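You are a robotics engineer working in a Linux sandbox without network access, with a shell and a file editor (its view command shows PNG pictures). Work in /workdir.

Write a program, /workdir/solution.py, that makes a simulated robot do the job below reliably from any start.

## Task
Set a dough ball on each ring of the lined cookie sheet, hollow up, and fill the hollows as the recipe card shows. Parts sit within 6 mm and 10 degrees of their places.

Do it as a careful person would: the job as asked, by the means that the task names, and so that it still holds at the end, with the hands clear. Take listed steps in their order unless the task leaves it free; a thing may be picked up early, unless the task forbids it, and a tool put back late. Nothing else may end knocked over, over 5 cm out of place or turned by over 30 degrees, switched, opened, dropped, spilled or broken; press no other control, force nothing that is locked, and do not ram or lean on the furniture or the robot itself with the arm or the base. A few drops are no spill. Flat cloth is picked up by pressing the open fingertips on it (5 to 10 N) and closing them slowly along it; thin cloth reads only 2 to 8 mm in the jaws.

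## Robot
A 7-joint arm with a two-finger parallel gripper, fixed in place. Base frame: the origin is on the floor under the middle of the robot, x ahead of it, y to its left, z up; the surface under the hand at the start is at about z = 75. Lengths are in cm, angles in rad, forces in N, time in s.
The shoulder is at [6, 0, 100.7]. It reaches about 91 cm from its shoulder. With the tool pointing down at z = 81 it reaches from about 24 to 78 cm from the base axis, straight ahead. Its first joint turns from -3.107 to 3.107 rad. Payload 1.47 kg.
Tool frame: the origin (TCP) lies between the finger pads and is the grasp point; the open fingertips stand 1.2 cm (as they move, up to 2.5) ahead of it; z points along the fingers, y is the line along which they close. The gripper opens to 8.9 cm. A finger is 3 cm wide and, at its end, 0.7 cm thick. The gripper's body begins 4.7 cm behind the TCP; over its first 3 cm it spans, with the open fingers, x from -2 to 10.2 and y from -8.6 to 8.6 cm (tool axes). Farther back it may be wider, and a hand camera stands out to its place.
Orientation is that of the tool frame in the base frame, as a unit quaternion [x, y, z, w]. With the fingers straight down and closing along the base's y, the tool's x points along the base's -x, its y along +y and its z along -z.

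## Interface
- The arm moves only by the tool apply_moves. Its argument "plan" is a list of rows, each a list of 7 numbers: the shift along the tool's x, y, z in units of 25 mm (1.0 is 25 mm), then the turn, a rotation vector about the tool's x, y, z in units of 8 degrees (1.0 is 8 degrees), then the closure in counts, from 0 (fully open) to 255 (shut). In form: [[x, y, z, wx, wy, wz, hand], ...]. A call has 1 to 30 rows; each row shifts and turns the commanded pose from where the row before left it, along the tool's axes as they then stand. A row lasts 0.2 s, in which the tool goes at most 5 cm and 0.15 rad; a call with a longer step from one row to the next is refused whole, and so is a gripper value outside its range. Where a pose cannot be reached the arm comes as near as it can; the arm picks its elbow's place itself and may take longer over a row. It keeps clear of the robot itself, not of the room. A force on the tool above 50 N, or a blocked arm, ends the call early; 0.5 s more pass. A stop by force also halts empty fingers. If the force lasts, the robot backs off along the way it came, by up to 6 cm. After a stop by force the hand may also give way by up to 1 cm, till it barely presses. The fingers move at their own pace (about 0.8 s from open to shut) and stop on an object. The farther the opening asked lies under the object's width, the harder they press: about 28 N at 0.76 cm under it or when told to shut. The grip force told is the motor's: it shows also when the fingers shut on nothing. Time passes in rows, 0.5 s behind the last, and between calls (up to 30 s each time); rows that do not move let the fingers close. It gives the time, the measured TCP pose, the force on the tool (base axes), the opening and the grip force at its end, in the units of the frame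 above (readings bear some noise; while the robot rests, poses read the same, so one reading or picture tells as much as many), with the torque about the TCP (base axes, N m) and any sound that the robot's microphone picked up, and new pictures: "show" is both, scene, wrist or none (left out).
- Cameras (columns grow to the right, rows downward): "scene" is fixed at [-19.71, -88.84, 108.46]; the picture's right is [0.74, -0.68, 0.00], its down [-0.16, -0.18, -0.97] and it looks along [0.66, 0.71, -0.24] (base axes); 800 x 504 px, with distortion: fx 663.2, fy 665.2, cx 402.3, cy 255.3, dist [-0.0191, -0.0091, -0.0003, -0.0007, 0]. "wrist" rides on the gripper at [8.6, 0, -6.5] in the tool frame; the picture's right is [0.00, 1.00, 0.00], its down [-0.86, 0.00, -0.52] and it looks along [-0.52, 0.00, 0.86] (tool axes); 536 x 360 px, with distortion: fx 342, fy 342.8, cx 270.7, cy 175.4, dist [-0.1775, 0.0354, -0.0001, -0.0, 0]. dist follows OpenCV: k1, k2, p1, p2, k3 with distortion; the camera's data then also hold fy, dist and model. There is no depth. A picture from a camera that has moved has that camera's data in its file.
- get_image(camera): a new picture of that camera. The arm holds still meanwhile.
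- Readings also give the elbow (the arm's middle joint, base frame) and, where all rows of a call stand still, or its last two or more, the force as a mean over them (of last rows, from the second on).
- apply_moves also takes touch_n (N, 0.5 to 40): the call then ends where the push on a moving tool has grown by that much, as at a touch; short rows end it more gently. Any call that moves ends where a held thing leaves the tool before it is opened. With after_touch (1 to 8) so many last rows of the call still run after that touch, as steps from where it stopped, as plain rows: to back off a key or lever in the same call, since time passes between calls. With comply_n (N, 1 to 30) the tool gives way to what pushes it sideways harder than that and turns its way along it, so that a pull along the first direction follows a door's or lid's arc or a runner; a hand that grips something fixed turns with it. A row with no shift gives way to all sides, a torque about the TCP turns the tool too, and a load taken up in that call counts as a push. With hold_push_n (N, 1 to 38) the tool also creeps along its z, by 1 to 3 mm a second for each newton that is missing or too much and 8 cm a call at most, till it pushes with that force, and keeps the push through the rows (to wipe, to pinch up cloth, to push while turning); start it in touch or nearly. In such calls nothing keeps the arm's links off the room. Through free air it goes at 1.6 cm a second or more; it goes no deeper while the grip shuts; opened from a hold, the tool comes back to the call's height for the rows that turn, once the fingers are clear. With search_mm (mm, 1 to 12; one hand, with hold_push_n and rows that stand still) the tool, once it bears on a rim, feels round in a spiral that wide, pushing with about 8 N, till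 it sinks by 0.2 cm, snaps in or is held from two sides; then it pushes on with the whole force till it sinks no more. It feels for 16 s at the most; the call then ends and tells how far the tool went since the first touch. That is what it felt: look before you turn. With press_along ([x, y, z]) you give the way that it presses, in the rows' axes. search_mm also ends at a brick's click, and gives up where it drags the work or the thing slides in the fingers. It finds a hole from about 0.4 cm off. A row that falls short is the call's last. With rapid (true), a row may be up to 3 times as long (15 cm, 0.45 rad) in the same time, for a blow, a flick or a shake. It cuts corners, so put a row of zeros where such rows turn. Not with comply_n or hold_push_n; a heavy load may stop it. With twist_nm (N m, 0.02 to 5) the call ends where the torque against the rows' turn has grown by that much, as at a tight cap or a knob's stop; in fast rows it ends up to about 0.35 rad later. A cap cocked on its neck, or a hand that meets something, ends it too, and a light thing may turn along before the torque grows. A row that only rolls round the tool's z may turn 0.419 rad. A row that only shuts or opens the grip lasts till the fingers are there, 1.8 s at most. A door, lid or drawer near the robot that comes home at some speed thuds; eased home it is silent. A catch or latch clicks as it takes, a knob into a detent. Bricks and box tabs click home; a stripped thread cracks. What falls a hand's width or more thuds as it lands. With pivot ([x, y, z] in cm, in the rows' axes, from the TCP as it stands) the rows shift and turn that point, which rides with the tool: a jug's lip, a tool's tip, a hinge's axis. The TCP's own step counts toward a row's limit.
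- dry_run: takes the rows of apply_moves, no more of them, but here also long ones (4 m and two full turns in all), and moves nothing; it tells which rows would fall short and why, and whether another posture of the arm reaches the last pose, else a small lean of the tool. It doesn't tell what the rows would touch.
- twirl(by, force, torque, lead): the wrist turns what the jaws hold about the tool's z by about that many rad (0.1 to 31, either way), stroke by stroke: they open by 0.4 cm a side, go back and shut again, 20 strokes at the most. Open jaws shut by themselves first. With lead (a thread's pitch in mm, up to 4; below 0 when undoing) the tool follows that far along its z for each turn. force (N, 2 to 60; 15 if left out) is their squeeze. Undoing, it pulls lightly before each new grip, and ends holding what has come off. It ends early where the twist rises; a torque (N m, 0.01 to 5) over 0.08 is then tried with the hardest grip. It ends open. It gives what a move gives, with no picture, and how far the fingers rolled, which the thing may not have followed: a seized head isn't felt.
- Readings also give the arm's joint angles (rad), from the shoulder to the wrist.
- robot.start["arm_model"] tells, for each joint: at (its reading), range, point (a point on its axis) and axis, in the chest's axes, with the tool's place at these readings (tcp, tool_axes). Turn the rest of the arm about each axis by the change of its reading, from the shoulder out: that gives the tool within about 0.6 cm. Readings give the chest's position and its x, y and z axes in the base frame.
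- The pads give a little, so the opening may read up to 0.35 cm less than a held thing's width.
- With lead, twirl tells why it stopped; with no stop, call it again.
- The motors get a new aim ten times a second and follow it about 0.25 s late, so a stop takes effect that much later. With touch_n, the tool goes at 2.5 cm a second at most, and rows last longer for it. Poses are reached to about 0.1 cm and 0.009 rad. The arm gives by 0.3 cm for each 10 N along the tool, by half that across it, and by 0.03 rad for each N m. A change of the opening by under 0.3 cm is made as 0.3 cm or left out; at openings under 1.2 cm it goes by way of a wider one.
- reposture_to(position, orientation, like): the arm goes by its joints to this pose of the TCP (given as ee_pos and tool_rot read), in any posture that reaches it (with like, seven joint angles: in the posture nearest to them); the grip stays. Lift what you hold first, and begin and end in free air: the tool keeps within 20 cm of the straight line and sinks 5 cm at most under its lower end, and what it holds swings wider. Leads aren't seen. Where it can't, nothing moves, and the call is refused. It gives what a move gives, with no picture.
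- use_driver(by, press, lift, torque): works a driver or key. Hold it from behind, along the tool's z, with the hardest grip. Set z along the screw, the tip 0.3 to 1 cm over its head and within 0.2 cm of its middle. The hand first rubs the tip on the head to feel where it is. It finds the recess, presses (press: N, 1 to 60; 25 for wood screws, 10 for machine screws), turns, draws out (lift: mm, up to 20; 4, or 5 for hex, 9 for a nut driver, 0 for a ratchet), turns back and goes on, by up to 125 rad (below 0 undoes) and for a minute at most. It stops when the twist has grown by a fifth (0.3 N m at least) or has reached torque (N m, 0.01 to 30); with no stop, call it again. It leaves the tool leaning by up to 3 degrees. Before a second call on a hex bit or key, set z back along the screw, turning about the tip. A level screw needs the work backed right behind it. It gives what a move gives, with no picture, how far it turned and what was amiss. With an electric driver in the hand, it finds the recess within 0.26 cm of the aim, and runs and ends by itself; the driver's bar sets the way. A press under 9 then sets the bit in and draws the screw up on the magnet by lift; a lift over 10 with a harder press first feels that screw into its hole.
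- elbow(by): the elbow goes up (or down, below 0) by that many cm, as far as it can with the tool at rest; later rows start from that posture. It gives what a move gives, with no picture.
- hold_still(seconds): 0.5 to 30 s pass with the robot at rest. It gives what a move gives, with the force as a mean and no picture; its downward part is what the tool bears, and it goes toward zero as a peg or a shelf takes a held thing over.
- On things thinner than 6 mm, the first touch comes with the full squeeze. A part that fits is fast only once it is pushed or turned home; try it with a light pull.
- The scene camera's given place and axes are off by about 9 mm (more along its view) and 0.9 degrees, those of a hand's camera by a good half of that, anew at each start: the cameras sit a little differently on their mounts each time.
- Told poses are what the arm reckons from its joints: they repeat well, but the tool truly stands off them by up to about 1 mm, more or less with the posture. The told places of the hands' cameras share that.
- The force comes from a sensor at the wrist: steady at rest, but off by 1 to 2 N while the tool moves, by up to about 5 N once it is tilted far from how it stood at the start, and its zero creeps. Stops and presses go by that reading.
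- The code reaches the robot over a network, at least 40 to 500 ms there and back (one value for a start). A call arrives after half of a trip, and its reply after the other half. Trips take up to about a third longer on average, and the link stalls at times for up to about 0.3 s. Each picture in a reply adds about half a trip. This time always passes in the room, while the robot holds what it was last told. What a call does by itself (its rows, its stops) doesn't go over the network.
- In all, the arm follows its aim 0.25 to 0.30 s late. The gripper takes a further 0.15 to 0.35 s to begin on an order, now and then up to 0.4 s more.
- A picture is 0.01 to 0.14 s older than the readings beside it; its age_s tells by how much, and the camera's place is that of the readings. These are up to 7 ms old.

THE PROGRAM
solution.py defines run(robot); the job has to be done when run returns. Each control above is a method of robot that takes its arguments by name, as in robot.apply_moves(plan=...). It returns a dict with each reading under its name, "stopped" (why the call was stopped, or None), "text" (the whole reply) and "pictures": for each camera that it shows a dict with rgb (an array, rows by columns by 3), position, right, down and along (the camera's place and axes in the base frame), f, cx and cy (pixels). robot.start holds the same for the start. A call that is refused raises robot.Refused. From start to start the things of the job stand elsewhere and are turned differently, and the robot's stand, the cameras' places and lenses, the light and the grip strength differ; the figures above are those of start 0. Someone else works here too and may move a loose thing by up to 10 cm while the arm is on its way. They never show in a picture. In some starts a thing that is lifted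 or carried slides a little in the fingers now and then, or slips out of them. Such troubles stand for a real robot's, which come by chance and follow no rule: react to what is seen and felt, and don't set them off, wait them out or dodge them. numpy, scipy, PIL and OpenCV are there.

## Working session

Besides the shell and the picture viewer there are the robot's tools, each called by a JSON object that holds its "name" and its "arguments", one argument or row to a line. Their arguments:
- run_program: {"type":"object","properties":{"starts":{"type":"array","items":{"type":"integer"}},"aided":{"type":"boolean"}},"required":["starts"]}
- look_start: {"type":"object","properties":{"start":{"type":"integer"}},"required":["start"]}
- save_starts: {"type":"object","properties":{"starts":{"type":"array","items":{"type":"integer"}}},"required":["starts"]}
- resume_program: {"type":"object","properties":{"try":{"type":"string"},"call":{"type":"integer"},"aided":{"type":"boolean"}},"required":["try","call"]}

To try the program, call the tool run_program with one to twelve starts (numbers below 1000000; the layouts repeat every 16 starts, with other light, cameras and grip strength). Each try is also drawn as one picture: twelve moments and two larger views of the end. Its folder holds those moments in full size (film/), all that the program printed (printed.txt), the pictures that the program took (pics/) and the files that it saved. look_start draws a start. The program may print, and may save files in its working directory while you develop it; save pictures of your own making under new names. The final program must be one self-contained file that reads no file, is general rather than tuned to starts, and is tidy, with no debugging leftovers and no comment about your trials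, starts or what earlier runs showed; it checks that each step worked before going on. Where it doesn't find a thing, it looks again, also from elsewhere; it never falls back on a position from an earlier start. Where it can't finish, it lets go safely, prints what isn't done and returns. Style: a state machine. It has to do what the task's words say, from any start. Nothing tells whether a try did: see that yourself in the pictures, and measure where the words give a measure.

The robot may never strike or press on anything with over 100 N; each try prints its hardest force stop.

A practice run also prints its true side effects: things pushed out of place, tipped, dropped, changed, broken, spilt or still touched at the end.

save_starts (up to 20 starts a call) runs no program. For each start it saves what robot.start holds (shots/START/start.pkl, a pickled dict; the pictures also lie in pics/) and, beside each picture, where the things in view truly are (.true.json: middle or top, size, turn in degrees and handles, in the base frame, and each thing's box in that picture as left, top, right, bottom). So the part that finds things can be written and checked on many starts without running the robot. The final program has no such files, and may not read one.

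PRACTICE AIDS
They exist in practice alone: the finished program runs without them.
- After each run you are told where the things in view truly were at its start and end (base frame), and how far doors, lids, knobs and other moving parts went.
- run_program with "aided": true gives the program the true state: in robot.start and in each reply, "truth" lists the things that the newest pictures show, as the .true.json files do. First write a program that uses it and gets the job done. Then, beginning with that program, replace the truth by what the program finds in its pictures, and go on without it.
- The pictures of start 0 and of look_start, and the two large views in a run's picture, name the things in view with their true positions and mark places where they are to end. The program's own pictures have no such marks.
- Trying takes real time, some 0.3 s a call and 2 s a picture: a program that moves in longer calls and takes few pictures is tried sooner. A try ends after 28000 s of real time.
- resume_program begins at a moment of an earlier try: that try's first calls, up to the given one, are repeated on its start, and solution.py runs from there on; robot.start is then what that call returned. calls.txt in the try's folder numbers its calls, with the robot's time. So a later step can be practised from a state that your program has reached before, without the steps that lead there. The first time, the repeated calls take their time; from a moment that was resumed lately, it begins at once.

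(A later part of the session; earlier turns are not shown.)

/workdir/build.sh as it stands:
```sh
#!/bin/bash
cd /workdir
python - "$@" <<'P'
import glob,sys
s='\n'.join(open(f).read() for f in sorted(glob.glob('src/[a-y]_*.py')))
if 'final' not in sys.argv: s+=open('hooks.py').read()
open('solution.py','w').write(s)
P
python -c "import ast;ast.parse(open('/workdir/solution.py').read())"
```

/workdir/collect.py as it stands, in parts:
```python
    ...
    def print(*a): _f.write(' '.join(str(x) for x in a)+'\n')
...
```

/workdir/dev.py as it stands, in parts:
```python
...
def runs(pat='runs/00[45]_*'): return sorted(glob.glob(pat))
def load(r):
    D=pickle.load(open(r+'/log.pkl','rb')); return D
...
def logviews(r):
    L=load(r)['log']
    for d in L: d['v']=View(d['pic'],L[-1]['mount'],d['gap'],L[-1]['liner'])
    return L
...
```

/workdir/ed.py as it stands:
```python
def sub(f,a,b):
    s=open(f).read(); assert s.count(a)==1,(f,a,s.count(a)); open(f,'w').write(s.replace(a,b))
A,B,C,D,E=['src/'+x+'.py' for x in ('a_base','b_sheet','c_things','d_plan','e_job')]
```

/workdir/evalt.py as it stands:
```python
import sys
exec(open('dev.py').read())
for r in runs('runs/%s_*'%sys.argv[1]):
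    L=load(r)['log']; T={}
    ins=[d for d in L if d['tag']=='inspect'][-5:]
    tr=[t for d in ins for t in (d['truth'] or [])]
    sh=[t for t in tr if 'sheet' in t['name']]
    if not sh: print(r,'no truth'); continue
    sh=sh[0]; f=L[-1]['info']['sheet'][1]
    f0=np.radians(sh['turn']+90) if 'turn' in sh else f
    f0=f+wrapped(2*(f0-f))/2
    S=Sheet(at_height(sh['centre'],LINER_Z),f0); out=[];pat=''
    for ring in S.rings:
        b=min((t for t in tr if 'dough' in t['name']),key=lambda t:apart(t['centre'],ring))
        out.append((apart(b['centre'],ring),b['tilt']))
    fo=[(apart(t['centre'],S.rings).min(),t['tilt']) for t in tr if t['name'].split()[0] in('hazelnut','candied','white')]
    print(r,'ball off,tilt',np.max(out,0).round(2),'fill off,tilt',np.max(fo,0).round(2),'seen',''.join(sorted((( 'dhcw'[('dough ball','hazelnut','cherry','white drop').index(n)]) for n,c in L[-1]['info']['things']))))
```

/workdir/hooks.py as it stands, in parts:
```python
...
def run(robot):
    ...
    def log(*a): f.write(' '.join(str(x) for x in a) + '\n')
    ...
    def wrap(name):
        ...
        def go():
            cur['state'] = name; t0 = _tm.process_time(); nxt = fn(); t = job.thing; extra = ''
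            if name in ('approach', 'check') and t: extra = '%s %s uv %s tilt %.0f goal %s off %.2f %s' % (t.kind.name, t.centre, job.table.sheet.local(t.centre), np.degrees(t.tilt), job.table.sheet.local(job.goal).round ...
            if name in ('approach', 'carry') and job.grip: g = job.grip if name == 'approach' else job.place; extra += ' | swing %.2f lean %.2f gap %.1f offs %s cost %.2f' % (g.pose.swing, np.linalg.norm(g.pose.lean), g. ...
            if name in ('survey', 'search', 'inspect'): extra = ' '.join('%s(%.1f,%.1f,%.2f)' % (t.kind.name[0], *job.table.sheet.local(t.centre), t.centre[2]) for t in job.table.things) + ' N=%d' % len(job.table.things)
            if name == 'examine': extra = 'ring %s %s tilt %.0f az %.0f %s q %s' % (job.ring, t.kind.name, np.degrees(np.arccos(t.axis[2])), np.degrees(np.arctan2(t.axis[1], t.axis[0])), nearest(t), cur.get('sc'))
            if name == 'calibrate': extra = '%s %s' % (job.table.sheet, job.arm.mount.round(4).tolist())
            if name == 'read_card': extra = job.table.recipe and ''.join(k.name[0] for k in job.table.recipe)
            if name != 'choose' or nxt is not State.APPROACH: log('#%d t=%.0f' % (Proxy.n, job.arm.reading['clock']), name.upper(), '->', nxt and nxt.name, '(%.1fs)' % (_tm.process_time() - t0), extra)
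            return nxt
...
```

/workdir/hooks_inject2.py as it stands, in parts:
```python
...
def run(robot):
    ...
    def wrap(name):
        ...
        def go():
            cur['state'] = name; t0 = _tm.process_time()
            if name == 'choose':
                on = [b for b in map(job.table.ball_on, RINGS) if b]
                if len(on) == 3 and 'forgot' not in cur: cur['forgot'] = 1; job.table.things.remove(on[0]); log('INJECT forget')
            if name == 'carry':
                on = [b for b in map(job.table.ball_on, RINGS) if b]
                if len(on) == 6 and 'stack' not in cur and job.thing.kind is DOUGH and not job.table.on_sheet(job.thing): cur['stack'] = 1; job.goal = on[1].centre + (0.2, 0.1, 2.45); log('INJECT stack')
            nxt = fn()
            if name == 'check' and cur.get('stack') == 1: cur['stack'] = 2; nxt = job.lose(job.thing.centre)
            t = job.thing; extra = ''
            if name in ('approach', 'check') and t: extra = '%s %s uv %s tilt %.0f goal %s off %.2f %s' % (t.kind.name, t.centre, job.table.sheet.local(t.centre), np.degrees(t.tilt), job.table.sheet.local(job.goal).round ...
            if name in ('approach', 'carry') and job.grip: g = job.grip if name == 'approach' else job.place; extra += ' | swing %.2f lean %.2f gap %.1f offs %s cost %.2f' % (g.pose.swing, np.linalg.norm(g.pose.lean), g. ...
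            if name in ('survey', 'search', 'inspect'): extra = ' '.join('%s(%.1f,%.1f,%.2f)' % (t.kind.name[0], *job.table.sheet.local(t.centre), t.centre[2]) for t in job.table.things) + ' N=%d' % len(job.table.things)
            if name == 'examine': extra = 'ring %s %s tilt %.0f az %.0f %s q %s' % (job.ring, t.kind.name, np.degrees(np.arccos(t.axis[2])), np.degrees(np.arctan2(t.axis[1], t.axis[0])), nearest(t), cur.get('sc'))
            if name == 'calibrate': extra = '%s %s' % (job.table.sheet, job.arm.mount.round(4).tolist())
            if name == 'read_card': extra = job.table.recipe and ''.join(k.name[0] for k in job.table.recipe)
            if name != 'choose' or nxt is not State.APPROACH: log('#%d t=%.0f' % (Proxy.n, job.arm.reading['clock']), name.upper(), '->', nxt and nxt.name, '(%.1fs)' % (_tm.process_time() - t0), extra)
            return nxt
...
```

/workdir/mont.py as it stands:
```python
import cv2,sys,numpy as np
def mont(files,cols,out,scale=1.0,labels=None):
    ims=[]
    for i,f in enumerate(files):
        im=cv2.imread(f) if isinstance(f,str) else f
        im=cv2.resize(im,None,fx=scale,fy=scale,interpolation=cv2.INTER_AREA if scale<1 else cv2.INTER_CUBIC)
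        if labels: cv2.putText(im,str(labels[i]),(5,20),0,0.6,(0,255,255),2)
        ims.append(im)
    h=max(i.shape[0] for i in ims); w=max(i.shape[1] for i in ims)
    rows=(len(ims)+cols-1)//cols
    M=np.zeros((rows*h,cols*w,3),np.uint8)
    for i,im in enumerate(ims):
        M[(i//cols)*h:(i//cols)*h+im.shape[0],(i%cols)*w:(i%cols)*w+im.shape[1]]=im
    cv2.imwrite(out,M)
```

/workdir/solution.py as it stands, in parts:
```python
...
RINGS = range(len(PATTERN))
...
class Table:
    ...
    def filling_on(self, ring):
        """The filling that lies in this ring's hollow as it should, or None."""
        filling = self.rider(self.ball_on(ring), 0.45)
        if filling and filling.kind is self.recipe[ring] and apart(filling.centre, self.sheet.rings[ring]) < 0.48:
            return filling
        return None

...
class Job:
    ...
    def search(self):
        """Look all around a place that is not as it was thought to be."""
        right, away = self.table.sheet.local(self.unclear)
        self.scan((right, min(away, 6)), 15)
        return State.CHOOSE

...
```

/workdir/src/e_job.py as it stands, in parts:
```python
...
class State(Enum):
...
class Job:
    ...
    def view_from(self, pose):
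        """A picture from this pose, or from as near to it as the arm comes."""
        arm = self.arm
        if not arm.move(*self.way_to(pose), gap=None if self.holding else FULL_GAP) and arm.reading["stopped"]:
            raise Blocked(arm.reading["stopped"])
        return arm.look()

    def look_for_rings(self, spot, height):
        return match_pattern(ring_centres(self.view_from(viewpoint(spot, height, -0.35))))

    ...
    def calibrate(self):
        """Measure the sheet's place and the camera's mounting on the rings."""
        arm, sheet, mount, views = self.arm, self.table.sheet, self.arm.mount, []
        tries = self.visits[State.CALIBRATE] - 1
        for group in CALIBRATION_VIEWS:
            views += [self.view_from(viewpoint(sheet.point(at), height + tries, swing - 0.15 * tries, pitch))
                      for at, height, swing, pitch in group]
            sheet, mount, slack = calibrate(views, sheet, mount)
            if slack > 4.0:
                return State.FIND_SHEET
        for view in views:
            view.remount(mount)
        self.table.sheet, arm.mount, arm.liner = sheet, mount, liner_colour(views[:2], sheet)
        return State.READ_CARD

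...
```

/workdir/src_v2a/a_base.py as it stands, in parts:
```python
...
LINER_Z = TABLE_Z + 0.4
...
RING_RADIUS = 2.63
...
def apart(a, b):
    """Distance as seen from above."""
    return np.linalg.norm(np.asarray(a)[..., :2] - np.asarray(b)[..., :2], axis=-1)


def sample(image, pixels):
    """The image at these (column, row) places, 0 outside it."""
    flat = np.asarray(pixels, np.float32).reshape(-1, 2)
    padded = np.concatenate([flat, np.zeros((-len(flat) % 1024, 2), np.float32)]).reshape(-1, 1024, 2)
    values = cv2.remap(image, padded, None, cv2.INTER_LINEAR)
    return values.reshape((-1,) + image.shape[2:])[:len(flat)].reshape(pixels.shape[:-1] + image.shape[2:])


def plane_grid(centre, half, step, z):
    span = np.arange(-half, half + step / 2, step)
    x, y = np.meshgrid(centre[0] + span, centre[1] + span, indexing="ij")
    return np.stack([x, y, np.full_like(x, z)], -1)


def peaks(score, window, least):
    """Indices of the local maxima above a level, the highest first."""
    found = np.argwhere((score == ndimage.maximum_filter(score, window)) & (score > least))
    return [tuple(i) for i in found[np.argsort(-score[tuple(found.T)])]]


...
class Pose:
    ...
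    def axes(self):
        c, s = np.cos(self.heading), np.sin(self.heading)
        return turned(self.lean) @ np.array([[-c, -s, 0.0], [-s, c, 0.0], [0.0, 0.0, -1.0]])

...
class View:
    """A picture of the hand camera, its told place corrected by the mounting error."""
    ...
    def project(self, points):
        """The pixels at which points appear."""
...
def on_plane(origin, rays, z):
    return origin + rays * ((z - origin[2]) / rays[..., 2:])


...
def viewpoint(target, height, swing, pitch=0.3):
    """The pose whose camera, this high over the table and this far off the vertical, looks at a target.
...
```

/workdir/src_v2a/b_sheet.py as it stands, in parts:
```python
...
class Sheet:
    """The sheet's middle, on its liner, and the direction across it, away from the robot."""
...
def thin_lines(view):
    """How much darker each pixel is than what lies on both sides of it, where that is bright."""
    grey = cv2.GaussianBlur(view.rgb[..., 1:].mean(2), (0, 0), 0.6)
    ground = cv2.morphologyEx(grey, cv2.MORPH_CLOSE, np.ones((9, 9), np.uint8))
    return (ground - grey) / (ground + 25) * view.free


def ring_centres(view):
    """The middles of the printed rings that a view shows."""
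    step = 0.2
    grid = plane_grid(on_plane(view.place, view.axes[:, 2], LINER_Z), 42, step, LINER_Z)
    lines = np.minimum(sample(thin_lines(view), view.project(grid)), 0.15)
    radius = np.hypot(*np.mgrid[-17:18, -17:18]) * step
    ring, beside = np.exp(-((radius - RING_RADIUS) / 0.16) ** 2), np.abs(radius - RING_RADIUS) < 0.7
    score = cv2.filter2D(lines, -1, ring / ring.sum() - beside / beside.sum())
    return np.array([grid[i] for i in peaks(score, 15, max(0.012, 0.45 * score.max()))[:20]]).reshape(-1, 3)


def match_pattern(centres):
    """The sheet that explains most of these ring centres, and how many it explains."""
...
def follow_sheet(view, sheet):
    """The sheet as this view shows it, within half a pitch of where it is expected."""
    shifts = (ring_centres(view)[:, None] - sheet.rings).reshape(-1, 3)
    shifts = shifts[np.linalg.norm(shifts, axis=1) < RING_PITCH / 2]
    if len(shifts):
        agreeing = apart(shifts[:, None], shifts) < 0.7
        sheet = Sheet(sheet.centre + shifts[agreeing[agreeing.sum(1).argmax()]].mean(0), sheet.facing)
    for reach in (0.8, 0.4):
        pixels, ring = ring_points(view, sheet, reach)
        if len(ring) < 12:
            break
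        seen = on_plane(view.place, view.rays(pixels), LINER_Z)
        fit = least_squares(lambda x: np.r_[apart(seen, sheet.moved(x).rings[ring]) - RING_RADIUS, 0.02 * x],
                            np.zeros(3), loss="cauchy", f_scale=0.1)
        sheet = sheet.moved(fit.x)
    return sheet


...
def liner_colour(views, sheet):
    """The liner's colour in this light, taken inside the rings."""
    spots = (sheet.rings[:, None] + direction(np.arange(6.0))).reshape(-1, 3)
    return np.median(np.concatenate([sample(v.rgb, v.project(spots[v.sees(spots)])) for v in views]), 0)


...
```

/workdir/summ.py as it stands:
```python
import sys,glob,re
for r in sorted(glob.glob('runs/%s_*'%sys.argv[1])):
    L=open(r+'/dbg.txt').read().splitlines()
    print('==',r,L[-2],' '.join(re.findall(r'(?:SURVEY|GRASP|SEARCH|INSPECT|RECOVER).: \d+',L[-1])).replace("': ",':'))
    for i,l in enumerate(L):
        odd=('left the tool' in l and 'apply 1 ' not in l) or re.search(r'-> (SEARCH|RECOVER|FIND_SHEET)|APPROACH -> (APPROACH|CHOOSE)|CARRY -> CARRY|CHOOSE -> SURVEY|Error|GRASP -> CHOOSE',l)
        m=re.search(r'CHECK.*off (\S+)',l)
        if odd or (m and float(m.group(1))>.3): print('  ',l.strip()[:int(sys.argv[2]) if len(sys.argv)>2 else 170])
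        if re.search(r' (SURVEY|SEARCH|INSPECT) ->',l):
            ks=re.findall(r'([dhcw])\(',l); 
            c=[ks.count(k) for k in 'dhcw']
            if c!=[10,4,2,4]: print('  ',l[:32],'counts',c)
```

View /workdir/v.png

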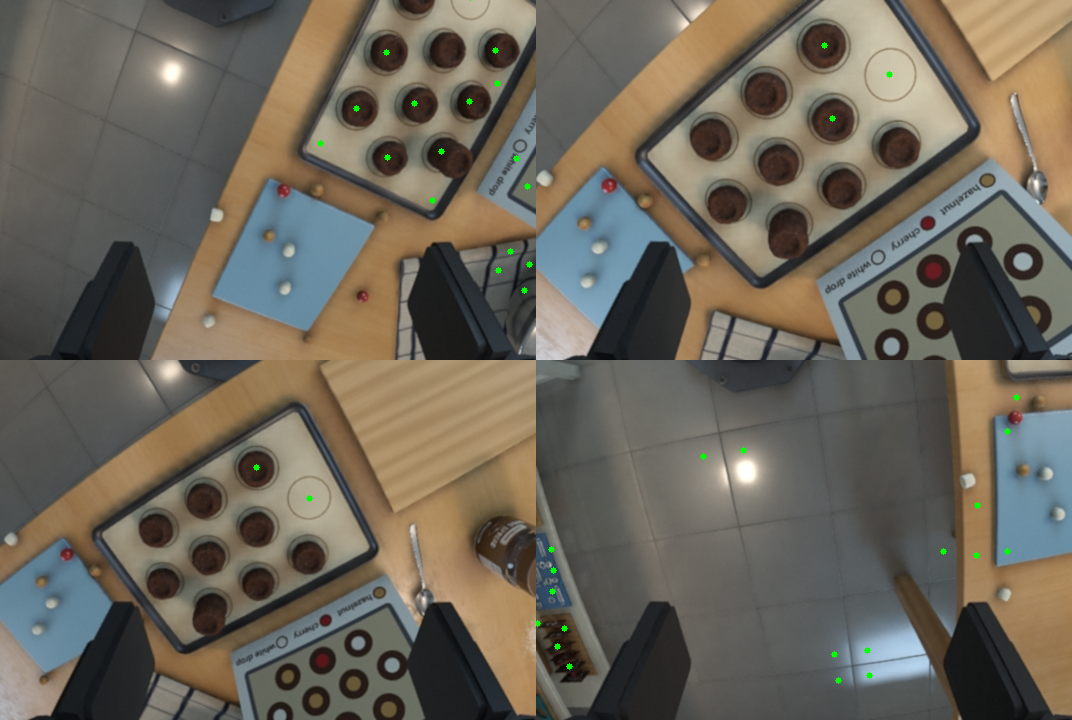

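```bash
cd /workdir && cat > t.py <<'P'
exec(open('dev.py').read())
def scores(view):
    step = 0.2
    grid = plane_grid(on_plane(view.place, view.axes[:, 2], LINER_Z), 42, step, LINER_Z)
    lines = np.minimum(sample(thin_lines(view), view.project(grid)), 0.15)
    radius = np.hypot(*np.mgrid[-17:18, -17:18]) * step
    ring, beside = np.exp(-((radius - RING_RADIUS) / 0.16) ** 2), np.abs(radius - RING_RADIUS) < 0.7
    score = cv2.filter2D(lines, -1, ring / ring.sum() - beside / beside.sum())
    p=peaks(score,15,0.005)[:20]
    return np.array([grid[i] for i in p]),np.array([score[i] for i in p])
def show(v,S):
    c,s=scores(v); on=apart(c[:,None],S.rings).min(1)<.8
    print('  on',(s[on]*1000).round().astype(int),'off',(s[~on]*1000).round().astype(int)[:6],[round(match_pattern(c[s>t])[1],1) for t in (.008,.012,.02)])
L=logviews('runs/034_start3'); S=Sheet(np.array([48.1,20.5,75.4]),np.pi/4)
for d in L[:3]: show(d['v'],S)
for r in runs('runs/029_*')[:10]:
    L=load(r)['log']; S=Sheet(*L[-1]['info']['sheet']); print(r)
    for d in [[d for d in L if d['tag']=='find_sheet'][-1],[d for d in L if d['tag']=='inspect'][-5]]:
        show(View(d['pic'],L[-1]['mount'],d['gap'],L[-1]['liner']),S)
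P
timeout 400 python t.py
```

```text
  on [34 27 26 26 24 22 19 18 15] off [22 21 19 19 18 18] [np.float64(9.0), np.float64(9.0), np.float64(6.0)]
  on [79 43 39 34 32 29 27 26 24 23] off [26 24 24 23 23 21] [np.float64(10.0), np.float64(10.0), np.float64(10.0)]
  on [73 33 31 23 22 20 20 18] off [25 23 23 21 20 19] [np.float64(8.0), np.float64(8.0), np.float64(6.0)]
runs/029_start33
  on [81 80 77 76 75 75 74 74 71 48] off [27 25 25 24 22 22] [np.float64(10.0), np.float64(10.0), np.float64(10.0)]
  on [39 39 38 35 33 32 31 29 24 24] off [21 20 19 19 18 18] [np.float64(9.9), np.float64(9.9), np.float64(9.9)]
runs/029_start48
  on [83 82 81 79 79 78 77 76 73 71] off [25 22 21 21 20 20] [np.float64(10.0), np.float64(10.0), np.float64(10.0)]
  on [54 51 50 49 47 47 46 43 43 42] off [21 20 19 18 18 18] [np.float64(10.0), np.float64(10.0), np.float64(10.0)]
runs/029_start50
  on [87 86 84 81 81 80 80 80 76 74] off [24 23 23 23 23 22] [np.float64(10.0), np.float64(10.0), np.float64(10.0)]
  on [56 55 54 54 52 51 49 49 48 45] off [24 22 21 20 19 19] [np.float64(10.0), np.float64(10.0), np.float64(10.0)]
runs/029_start51
  on [85 84 82 82 81 81 80 80 75 74] off [27 25 25 22 22 22] [np.float64(10.0), np.float64(10.0), np.float64(10.0)]
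  on [50 47 45 45 41 39 37 36 34 33] off [27 22 21 21 20 20] [np.float64(10.0), np.float64(10.0), np.float64(10.0)]
runs/029_start53
  on [85 84 82 82 82 78 78 77 76 72] off [24 22 21 21 21 21] [np.float64(10.0), np.float64(10.0), np.float64(10.0)]
  on [51 45 44 44 43 42 42 41 34 33] off [21 19 19 19 19 18] [np.float64(10.0), np.float64(10.0), np.float64(10.0)]
runs/029_start55
  on [84 84 82 81 80 79 77 77 75 72] off [24 22 21 21 21 20] [np.float64(10.0), np.float64(10.0), np.float64(10.0)]
  on [58 46 45 43 42 40 40 36 35 35] off [21 20 20 18 18 18] [np.float64(10.0), np.float64(10.0), np.float64(10.0)]
runs/029_start57
  on [84 83 83 82 82 82 82 81 81 80] off [23 22 22 21 21 21] [np.float64(10.0), np.float64(10.0), np.float64(10.0)]
  on [64 54 53 50 50 50 50 46 43 41] off [21 20 20 19 19 18] [np.float64(10.0), np.float64(10.0), np.float64(10.0)]
runs/029_start58
  on [84 84 81 80 79 79 79 78 76 71] off [25 24 24 22 22 21] [np.float64(10.0), np.float64(10.0), np.float64(10.0)]
  on [42 41 38 36 35 34 34 31 30 27] off [21 20 19 19 19 19] [np.float64(10.0), np.float64(10.0), np.float64(10.0)]
runs/029_start59
  on [87 86 85 82 81 80 79 78 77 76] off [25 25 23 22 22 22] [np.float64(10.0), np.float64(10.0), np.float64(10.0)]
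  on [55 54 52 52 49 49 47 44 44 39] off [22 21 21 20 20 19] [np.float64(10.0), np.float64(10.0), np.float64(10.0)]
runs/029_start6
  on [83 82 82 82 80 80 80 79 78 75] off [24 22 21 20 20 20] [np.float64(10.0), np.float64(10.0), np.float64(10.0)]
  on [41 41 40 37 37 35 35 35 33 31] off [22 21 21 20 20 19] [np.float64(9.9), np.float64(9.9), np.float64(9.9)]
```

```bash
cd /workdir && python - <<'P'
from ed import *
sub(B,'''def ring_centres(view):
    """The middles of the printed rings that a view shows."""''','''def ring_centres(view, share):
    """The middles of the printed rings that a view shows with at least this share of the clearest one's strength."""''')
sub(B,'0.45 * score.max()))[:20]','share * score.max()))[:20]')
sub(B,'(ring_centres(view)[:, None]','(ring_centres(view, 0.45)[:, None]')
sub(E,'''        return match_pattern(ring_centres(self.view_from(viewpoint(spot, height, -0.35))))''','''        return match_pattern(ring_centres(self.view_from(viewpoint(spot, height, -0.35)), 0.22))''')
sub(E,'''        self.table.sheet, arm.mount, arm.liner = sheet, mount, liner_colour(views[:2], sheet)
''','''        self.table.sheet, arm.mount = sheet, mount
        if not self.visits[State.READ_CARD]:        # the rings are still bare
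            arm.liner = liner_colour(views[:2], sheet)
''')
P
./build.sh; cat > t.py <<'P'
exec(open('dev.py').read())
for r in runs('runs/02[6-9]_*'):
    L=load(r)['log']; S=Sheet(*L[-1]['info']['sheet']); out=[]
    for d in [d for d in L if d['tag']=='find_sheet']:
        v=View(d['pic'],np.zeros(6),d['gap'],np.ones(3)); o=[]
        for sh in (.45,.22):
            s,n=match_pattern(ring_centres(v,sh)); o.append('%.1f/%.0f'%(n,apart(s.centre,S.centre) if s else -1))
        out.append(' '.join(o))
    print(r,out)
P
timeout 500 python t.py
```

```text
runs/026_start15 ['7.0/6 8.0/3', '8.9/1 9.9/1']Traceback (most recent call last):
  File "/workdir/t.py", line 3, in <module>
    L=load(r)['log']; S=Sheet(*L[-1]['info']['sheet']); out=[]
                               ~~~~~^^^^^^^^
KeyError: 'info'
```

```bash
cd /workdir && sed -i "s/runs\/02\[6-9\]_\*')/runs\/02[89]_*')+runs('runs\/021_*')+runs('runs\/019_*')/" t.py && sed -i "s/    L=load(r)\['log'\]; S=/    L=load(r)['log']\n    if 'info' not in L[-1]: continue\n    S=/" t.py && timeout 500 python t.py
```

```text
runs/028_start13 ['10.0/1 10.0/1', '10.0/1 10.0/1']
runs/028_start15 ['7.0/3 8.0/3', '10.0/1 10.0/1']
runs/028_start33 ['7.9/1 7.9/1', '9.7/1 9.7/1']
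runs/028_start4 ['7.0/4 9.9/0', '10.0/1 10.0/1']
runs/028_start6 ['10.0/0 10.0/0', '9.9/1 9.9/1']
runs/028_start8 ['9.0/0 10.0/0', '9.9/0 9.9/0']
runs/029_start33 ['7.9/3 8.2/3', '9.7/1 9.7/1']
runs/029_start48 ['9.8/1 9.8/1', '9.9/0 9.9/0']
runs/029_start50 ['8.9/0 9.9/0', '9.8/0 9.8/0']
runs/029_start51 ['9.0/0 10.0/0', '10.0/0 10.0/0']
runs/029_start53 ['8.0/1 8.0/1', '9.9/1 9.9/1']
runs/029_start55 ['10.0/0 10.0/0', '10.0/0 10.0/0']
runs/029_start57 ['9.9/1 9.9/1', '9.8/1 9.8/1']
runs/029_start58 ['10.0/0 10.0/0', '9.9/0 9.9/0']
runs/029_start59 ['8.9/1 9.9/1', '9.8/0 9.8/0']
runs/029_start6 ['10.0/0 10.0/0', '9.9/1 9.9/1']
runs/021_start12 ['9.9/1 9.9/1', '10.0/1 10.0/1']
runs/021_start2 ['9.0/1 10.0/1', '10.0/1 10.0/1']
runs/021_start5 ['7.0/7 10.0/0', '9.0/0 10.0/0']
runs/021_start6 ['10.0/0 10.0/0', '9.9/1 9.9/1']
runs/021_start8 ['9.0/0 10.0/0', '9.9/0 9.9/0']
runs/021_start9 ['9.7/0 9.7/0', '9.7/0 9.7/0']Traceback (most recent call last):
  File "/workdir/t.py", line 3, in <module>
    L=load(r)['log']
      ~~~~^^^
  File "<string>", line 7, in load
FileNotFoundError: [Errno 2] No such file or directory: 'runs/019_start5/log.pkl'
```

```bash
cd /workdir && python - <<'P'
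s=open('hooks_inject2.py').read()
s=s.replace("""            t = job.thing; extra = ''""","""            if name == 'check' and 'refind' not in cur and sum(1 for k in RINGS if job.table.filling_on(k)) == int(3 + 5 * (job.table.sheet.centre[1] < 0)): cur['refind'] = 1; nxt = State.FIND_SHEET; log('INJECT refind')
            t = job.thing; extra = ''""")
s=s.replace("if len(on) == 3 and 'forgot'","if len(on) == 30 and 'forgot'")
s=s.replace("if name in ('approach', 'check') and t:","if name in ('approach', 'check') and t and nxt is not State.FIND_SHEET:")
open('hooks_inject2.py','w').write(s)
P
cp hooks_inject2.py hooks.py && ./build.sh && cp hooks_plain.py hooks.py; grep -c refind solution.py
```

```text
1
```

{"name": "run_program", "arguments": {
  "starts": [3,9],
  "aided": true
}}

```text
start 3: the program ran to its end; ended at 2112 s after 863 calls; force stops 0; side effects: none; picture: runs/035_start3/film.png
truly, at the start (base frame, cm): lined cookie sheet middle [48.1, 20.5, 75.7], turned -45.0 degrees; thumbprint dough ball middle [18.6, 59.5, 76.9], turned -124.0 degrees; thumbprint dough ball middle [7.2, 41.4, 76.8], turned 3.0 degrees; thumbprint dough ball middle [19.8, 34.8, 77.2], turned 49.0 degrees; thumbprint dough ball middle [11.9, 54.3, 76.6], turned 36.0 degrees; thumbprint dough ball middle [24.7, 29.9, 77.2], turned 143.0 degrees; thumbprint dough ball middle [14.2, 38.5, 77.2], turned -138.0 degrees; thumbprint dough ball middle [24.7, 39.6, 77.2], turned -123.0 degrees; thumbprint dough ball middle [18.6, 46.3, 77.2], turned -150.0 degrees; thumbprint dough ball middle [33.9, 35.5, 77.2], turned 64.0 degrees; thumbprint dough ball middle [31.4, 43.0, 77.2], turned 139.0 degrees; hazelnut middle [63.7, 10.0, 75.8], turned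 73.0 degrees; candied cherry middle [75.2, 4.3, 75.8], turned -44.0 degrees; white chocolate drop middle [71.7, -18.6, 75.8], turned 19.0 degrees; white chocolate drop middle [63.6, -3.3, 76.6], turned -123.0 degrees; hazelnut middle [57.0, 2.9, 75.8], turned 144.0 degrees
truly, at the end (base frame, cm): lined cookie sheet middle [48.1, 20.5, 75.7], turned -45.0 degrees; thumbprint dough ball middle [38.3, 21.2, 76.6], turned 125.0 degrees; thumbprint dough ball middle [47.5, 30.3, 76.6], turned -32.0 degrees; thumbprint dough ball middle [52.6, 25.1, 76.6], turned 28.0 degrees; thumbprint dough ball middle [40.2, 28.4, 76.6], turned 36.0 degrees; thumbprint dough ball middle [57.8, 19.8, 76.6], turned 110.0 degrees; thumbprint dough ball middle [43.4, 16.0, 76.6], turned -170.0 degrees; thumbprint dough ball middle [50.7, 18.0, 76.6], turned -125.0 degrees; thumbprint dough ball middle [45.4, 23.2, 76.6], turned -162.0 degrees; thumbprint dough ball middle [55.9, 12.6, 76.6], turned 81.0 degrees; thumbprint dough ball middle [48.7, 10.7, 76.6], turned 125.0 degrees; hazelnut middle [45.4, 23.1, 78.0], turned 73.0 degrees; candied cherry middle [43.5, 15.9, 78.0], turned -176.0 degrees; white chocolate drop middle [56.0, 12.6, 78.0], turned -103.0 degrees; white chocolate drop middle [57.9, 19.8, 78.0], turned 0.0 degrees; hazelnut middle [50.7, 18.0, 78.0], turned 141.0 degrees

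start 9: the program ran to its end; ended at 1975 s after 928 calls; force stops 0; side effects: none; picture: runs/035_start9/film.png
truly, at the start (base frame, cm): lined cookie sheet middle [43.5, -9.5, 75.7], turned -90.0 degrees; thumbprint dough ball middle [29.4, 36.0, 76.7], turned 78.0 degrees; thumbprint dough ball middle [30.2, 28.9, 76.9], turned 42.0 degrees; thumbprint dough ball middle [34.5, 17.4, 77.2], turned 166.0 degrees; thumbprint dough ball middle [39.9, 29.1, 77.2], turned -179.0 degrees; thumbprint dough ball middle [43.8, 37.3, 77.2], turned -147.0 degrees; thumbprint dough ball middle [48.2, 19.1, 77.2], turned -9.0 degrees; thumbprint dough ball middle [52.1, 27.4, 76.8], turned 103.0 degrees; thumbprint dough ball middle [52.1, 35.2, 76.8], turned 12.0 degrees; thumbprint dough ball middle [41.1, 14.7, 77.2], turned -74.0 degrees; thumbprint dough ball middle [47.9, 12.8, 77.2], turned -100.0 degrees; hazelnut middle [46.9, -37.6, 76.6], turned -88.0 degrees; candied cherry middle [30.3, -28.0, 75.8], turned 12.0 degrees; white chocolate drop middle [43.4, -27.9, 75.8], turned -162.0 degrees; white chocolate drop middle [36.5, -28.2, 75.8], turned -69.0 degrees; hazelnut middle [32.6, -50.8, 75.8], turned 34.0 degrees
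truly, at the end (base frame, cm): lined cookie sheet middle [43.5, -9.5, 75.7], turned -90.0 degrees; thumbprint dough ball middle [43.6, 1.5, 76.6], turned 41.0 degrees; thumbprint dough ball middle [43.6, -5.8, 76.6], turned -143.0 degrees; thumbprint dough ball middle [43.5, -13.1, 76.6], turned 165.0 degrees; thumbprint dough ball middle [50.0, -9.4, 76.6], turned 5.0 degrees; thumbprint dough ball middle [50.0, -2.1, 76.6], turned -7.0 degrees; thumbprint dough ball middle [37.1, -16.9, 76.6], turned -30.0 degrees; thumbprint dough ball middle [37.1, -9.4, 76.6], turned -56.0 degrees; thumbprint dough ball middle [37.1, -2.1, 76.6], turned -15.0 degrees; thumbprint dough ball middle [50.0, -16.9, 76.6], turned -108.0 degrees; thumbprint dough ball middle [43.5, -20.5, 76.6], turned -86.0 degrees; hazelnut middle [43.5, -13.2, 78.0], turned -90.0 degrees; candied cherry middle [50.1, -9.5, 78.0], turned -72.0 degrees; white chocolate drop middle [37.1, -2.1, 78.0], turned 29.0 degrees; white chocolate drop middle [43.7, 1.6, 78.0], turned -69.0 degrees; hazelnut middle [43.7, -5.9, 78.0], turned 33.0 degrees
```

```bash
cd /workdir && python summ.py 035 150; timeout 200 python evalt.py 035; grep -h -A3 "INJECT" runs/035_*/dbg.txt | grep -v "^     #" | sed -E 's/ [dhcw]\([^)]*\)//g' | cut -c1-220; grep -h CALIBRATE runs/035_*/dbg.txt | cut -c1-220; cat runs/035_*/printed.txt
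```

```text
== runs/035_start3 elbow (103.8, 693, [-1.435, 1.393, 1.148, 1.96, 0.213, 0.464, -1.958]) squeeze {'dough ball': 3.6, 'white drop': 15.5, 'hazelnut': 7.5, 'cherry': 6.7} SURVEY:2 GRASP:32 SEARCH:2 INSPECT:1 RECOVER:0
   #52 t=124 SURVEY -> CHOOSE (9.0s counts [10, 6, 2, 4]
   #166 t=382 CHECK -> SEARCH (0.1s) dough ball [58.03 19.91 79.05] uv [7.49 6.59] tilt 0 goal [7.5 6.6] off 0.01 err [0.03 0.01 0.05] tilt 0
   #177 t=411 SEARCH -> CHOOSE (4.2 counts [9, 6, 2, 4]
   #211 t=498 SET_DOWN -> SEARCH (0.0s)
   #222 t=527 SEARCH -> CHOOSE (3.8 counts [10, 6, 2, 4]
   #256 t=618 CHECK -> CHOOSE (0.0s) dough ball [37.87 21.03 76.6 ] uv [-7.57 -6.87] tilt 0 goal [-7.4 -6.4] off 0.49 err [-0.03  0.03  0.  ] tilt 0
   #336 t=789 CHECK -> FIND_SHEET (0.1s)
   #388 t=917 SURVEY -> CHOOSE (8.0 counts [10, 6, 2, 4]
   #420 t=989 CHECK -> CHOOSE (0.1s) cherry [43.27 16.19 78.  ] uv [-0.32 -6.48] tilt 0 goal [-0.  -6.5] off 0.32 err [0.07 0.19 0.  ] tilt 79
   #563 t=1341 CHECK -> EXAMINE (0.1s) white drop [65.   -5.18 76.6 ] uv [30.16 -6.26] tilt 0 goal [30. -6.] off 0.31
   #775 t=1878 CHECK -> EXAMINE (0.1s) cherry [64.71 -4.57 76.6 ] uv [29.52 -6.03] tilt 0 goal [30. -6.] off 0.50 err [ 0.01  0.03 -0.  ] tilt 79
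   #862 t=2104 INSPECT -> CHOOSE (6 counts [10, 6, 2, 4]
== runs/035_start9 elbow (113.9, 334, [-2.023, -1.164, 1.222, 2.327, 0.857, 1.365, 0.843]) squeeze {'dough ball': 6.5, 'white drop': 10.1, 'hazelnut': 10.2, 'cherry': 5.9} SURVEY:2 GRASP:35 SEARCH:5 INSPECT:1 RECOVER:0
   #52 t=108 SURVEY -> CHOOSE (7.8s counts [10, 8, 2, 4]
   #170 apply 10 ee [ 49.96 -16.7   80.83] F [0.1, 0.2, 0.7] gap 3.75 sq 1.6  stopped in row 10: the held thing left the tool; the commanded pose is
   #174 t=346 CHECK -> SEARCH (0.1s) dough ball [ 49.25 -16.65  79.05] uv [7.18 5.69] tilt 0 goal [7.3 6.7] off 0.99 err [0.15 0.05 0.05] tilt 0
   #184 t=365 SEARCH -> CHOOSE (3.2 counts [9, 5, 2, 4]
   #219 t=452 SET_DOWN -> SEARCH (0.0s)
   #229 t=473 SEARCH -> CHOOSE (3.0 counts [10, 5, 2, 4]
   #246 t=515 CHECK -> CHOOSE (0.0s) dough ball [36.87 -1.94 76.6 ] uv [-7.52 -6.7 ] tilt 0 goal [-7.4 -6.4] off 0.31 err [0.07 0.06 0.  ] tilt 0
   #321 apply 11 ee [ 37.2  -16.84  82.36] F [-0.1, 0.4, 0.0] gap 1.2 sq 0.0  stopped in row 11: the held thing left the tool; the commanded pose is
   #325 t=661 CARRY -> SEARCH (0.1s)  | swing -0.78 lean 0.00 gap 3.0 offs [0.   0.   2.04] cost 4.83
   #335 t=679 SEARCH -> CHOOSE (3.7 counts [10, 6, 2, 4]
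   #352 t=713 CHECK -> CHOOSE (0.1s) hazelnut [ 37.39 -17.08  78.  ] uv [ 7.62 -6.16] tilt 0 goal [ 7.4 -6.3] off 0.32
   #357 t=730 GRASP -> SEARCH (0.0s)
   #368 t=753 SEARCH -> CHOOSE (4.3 counts [10, 5, 2, 4]
   #437 t=886 GRASP -> SEARCH (0.0s)
   #448 t=910 SEARCH -> CHOOSE (0.9 counts [10, 5, 2, 4]
   #480 t=973 CHECK -> FIND_SHEET (0.1s)
   #532 t=1081 SURVEY -> CHOOSE (6. counts [10, 6, 2, 4]
   #927 t=1968 INSPECT -> CHOOSE (5 counts [10, 6, 2, 4]
runs/035_start3 ball off,tilt [0.18 0.  ] fill off,tilt [0.12 0.  ] seen ccddddddddddhhhhhhwwww
runs/035_start9 ball off,tilt [0.15 0.  ] fill off,tilt [0.23 0.  ] seen ccddddddddddhhhhhhwwww
INJECT stack
#159 t=370 CARRY -> SET_DOWN (0.1s)  | swing -5.18 lean 0.00 gap 5.7 offs [0.   0.   1.75] cost 0.01
--
INJECT refind
#336 t=789 CHECK -> FIND_SHEET (0.1s) 
#342 t=802 FIND_SHEET -> CALIBRATE (0.2s) 
#354 t=828 CALIBRATE -> READ_CARD (0.6s) Sheet(centre=array([48.07, 20.55, 75.4 ]), facing=np.float64(0.7864460679585586)) [-0.3516, 0.158, 0.1001, -0.0038, -0.0019, -0.0041]
--
INJECT stack
--
INJECT refind
#480 t=973 CHECK -> FIND_SHEET (0.1s) 
#486 t=985 FIND_SHEET -> CALIBRATE (0.2s) 
#498 t=1006 CALIBRATE -> READ_CARD (0.6s) Sheet(centre=array([43.58, -9.44, 75.4 ]), facing=np.float64(0.0009980801363959273)) [0.3404, -0.1006, -1.2105, -0.0004, 0.0006, -0.0052]
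#6 t=9 FIND_SHEET -> CALIBRATE (0.2s) 
#18 t=34 CALIBRATE -> READ_CARD (0.6s) Sheet(centre=array([48.08, 20.55, 75.4 ]), facing=np.float64(0.7856674080176049)) [-0.3369, 0.1553, 0.1147, -0.0047, -0.0028, -0.0038]
#342 t=802 FIND_SHEET -> CALIBRATE (0.2s) 
#354 t=828 CALIBRATE -> READ_CARD (0.6s) Sheet(centre=array([48.07, 20.55, 75.4 ]), facing=np.float64(0.7864460679585586)) [-0.3516, 0.158, 0.1001, -0.0038, -0.0019, -0.0041]
visits {'FIND_SHEET': 2, 'CALIBRATE': 2, 'READ_CARD': 2, 'SURVEY': 2, 'CHOOSE': 41, 'APPROACH': 29, 'GRASP': 32, 'CARRY': 29, 'SET_DOWN': 29, 'CHECK': 31, 'EXAMINE': 19, 'TILT': 3, 'SEARCH': 2, 'INSPECT': 1, 'RECOVER': 0
#6 t=12 FIND_SHEET -> CALIBRATE (0.2s) 
#18 t=32 CALIBRATE -> READ_CARD (0.6s) Sheet(centre=array([43.56, -9.46, 75.4 ]), facing=np.float64(-0.0009426636923590805)) [0.3597, -0.1171, -1.1924, -0.002, -0.0004, -0.0037]
#486 t=985 FIND_SHEET -> CALIBRATE (0.2s) 
#498 t=1006 CALIBRATE -> READ_CARD (0.6s) Sheet(centre=array([43.58, -9.44, 75.4 ]), facing=np.float64(0.0009980801363959273)) [0.3404, -0.1006, -1.2105, -0.0004, 0.0006, -0.0052]
visits {'FIND_SHEET': 2, 'CALIBRATE': 2, 'READ_CARD': 2, 'SURVEY': 2, 'CHOOSE': 44, 'APPROACH': 32, 'GRASP': 35, 'CARRY': 30, 'SET_DOWN': 29, 'CHECK': 31, 'EXAMINE': 19, 'TILT': 3, 'SEARCH': 5, 'INSPECT': 1, 'RECOVER': 0
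```

```bash
cd /workdir && cp -r src src_v3 && ./build.sh final && wc -l solution.py && awk 'length>120{print FILENAME": "FNR}' solution.py; python - <<'P'
import ast,re,collections
s=open('solution.py').read(); t=ast.parse(s)
words=collections.Counter(re.findall(r'[A-Za-z_]\w*',s))
names=set()
for n in ast.walk(t):
    if isinstance(n,(ast.FunctionDef,ast.ClassDef)): names.add(n.name)
    if isinstance(n,ast.Name) and isinstance(n.ctx,ast.Store): names.add(n.id)
    if isinstance(n,ast.Attribute) and isinstance(n.ctx,ast.Store): names.add(n.attr)
    if isinstance(n,ast.alias): names.add(n.asname or n.name)
    if isinstance(n,ast.arg): names.add(n.arg)
print('once:',[n for n in names if words[n]<2])
print([l.strip() for l in s.splitlines() if re.search(r'truth|open\(|pickle|trial|debug|start \d|earlier',l)])
print([l.strip() for l in s.splitlines() if 'print(' in l])
print([l.split('#',1)[1].strip() for l in s.splitlines() if '#' in l and '----' not in l])
P
cp solution.py sol_v3_final.py
```

```text
1646 solution.py
once: ['choose', 'find_sheet', 'carry', 'grasp', 'finish', 'recover', 'set_down', 'approach', 'inspect', 'examine', 'survey']
[]
['print(f"Held up in {state.name}: {trouble}")', 'print(f"Not done: {line}.")']
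['The 3-4-3 pattern that sheet and card share: (to the right, away or up), in pitches.', 'rows are relative, so errors would add up', 'a poor outline may be that of two, one on the other', "behind this line, counted from the sheet's middle, stand the card and other tall things", "the line of sight off the vertical, and the hand's lean", "from a ball's middle up to that of the filling in its hollow", 'it lies on another ball and may hide that', 'empty fingers read less than this', "Viewpoints: where to look (to the right and away, from the middle), the camera's height, its swing and pitch.", 'Moving and looking', 'Gripping', 'the fingers make no small steps', 'The states', 'the rings are still bare', 'The fingertips met something: take the thing from just above that, if they still reach its middle.']
```

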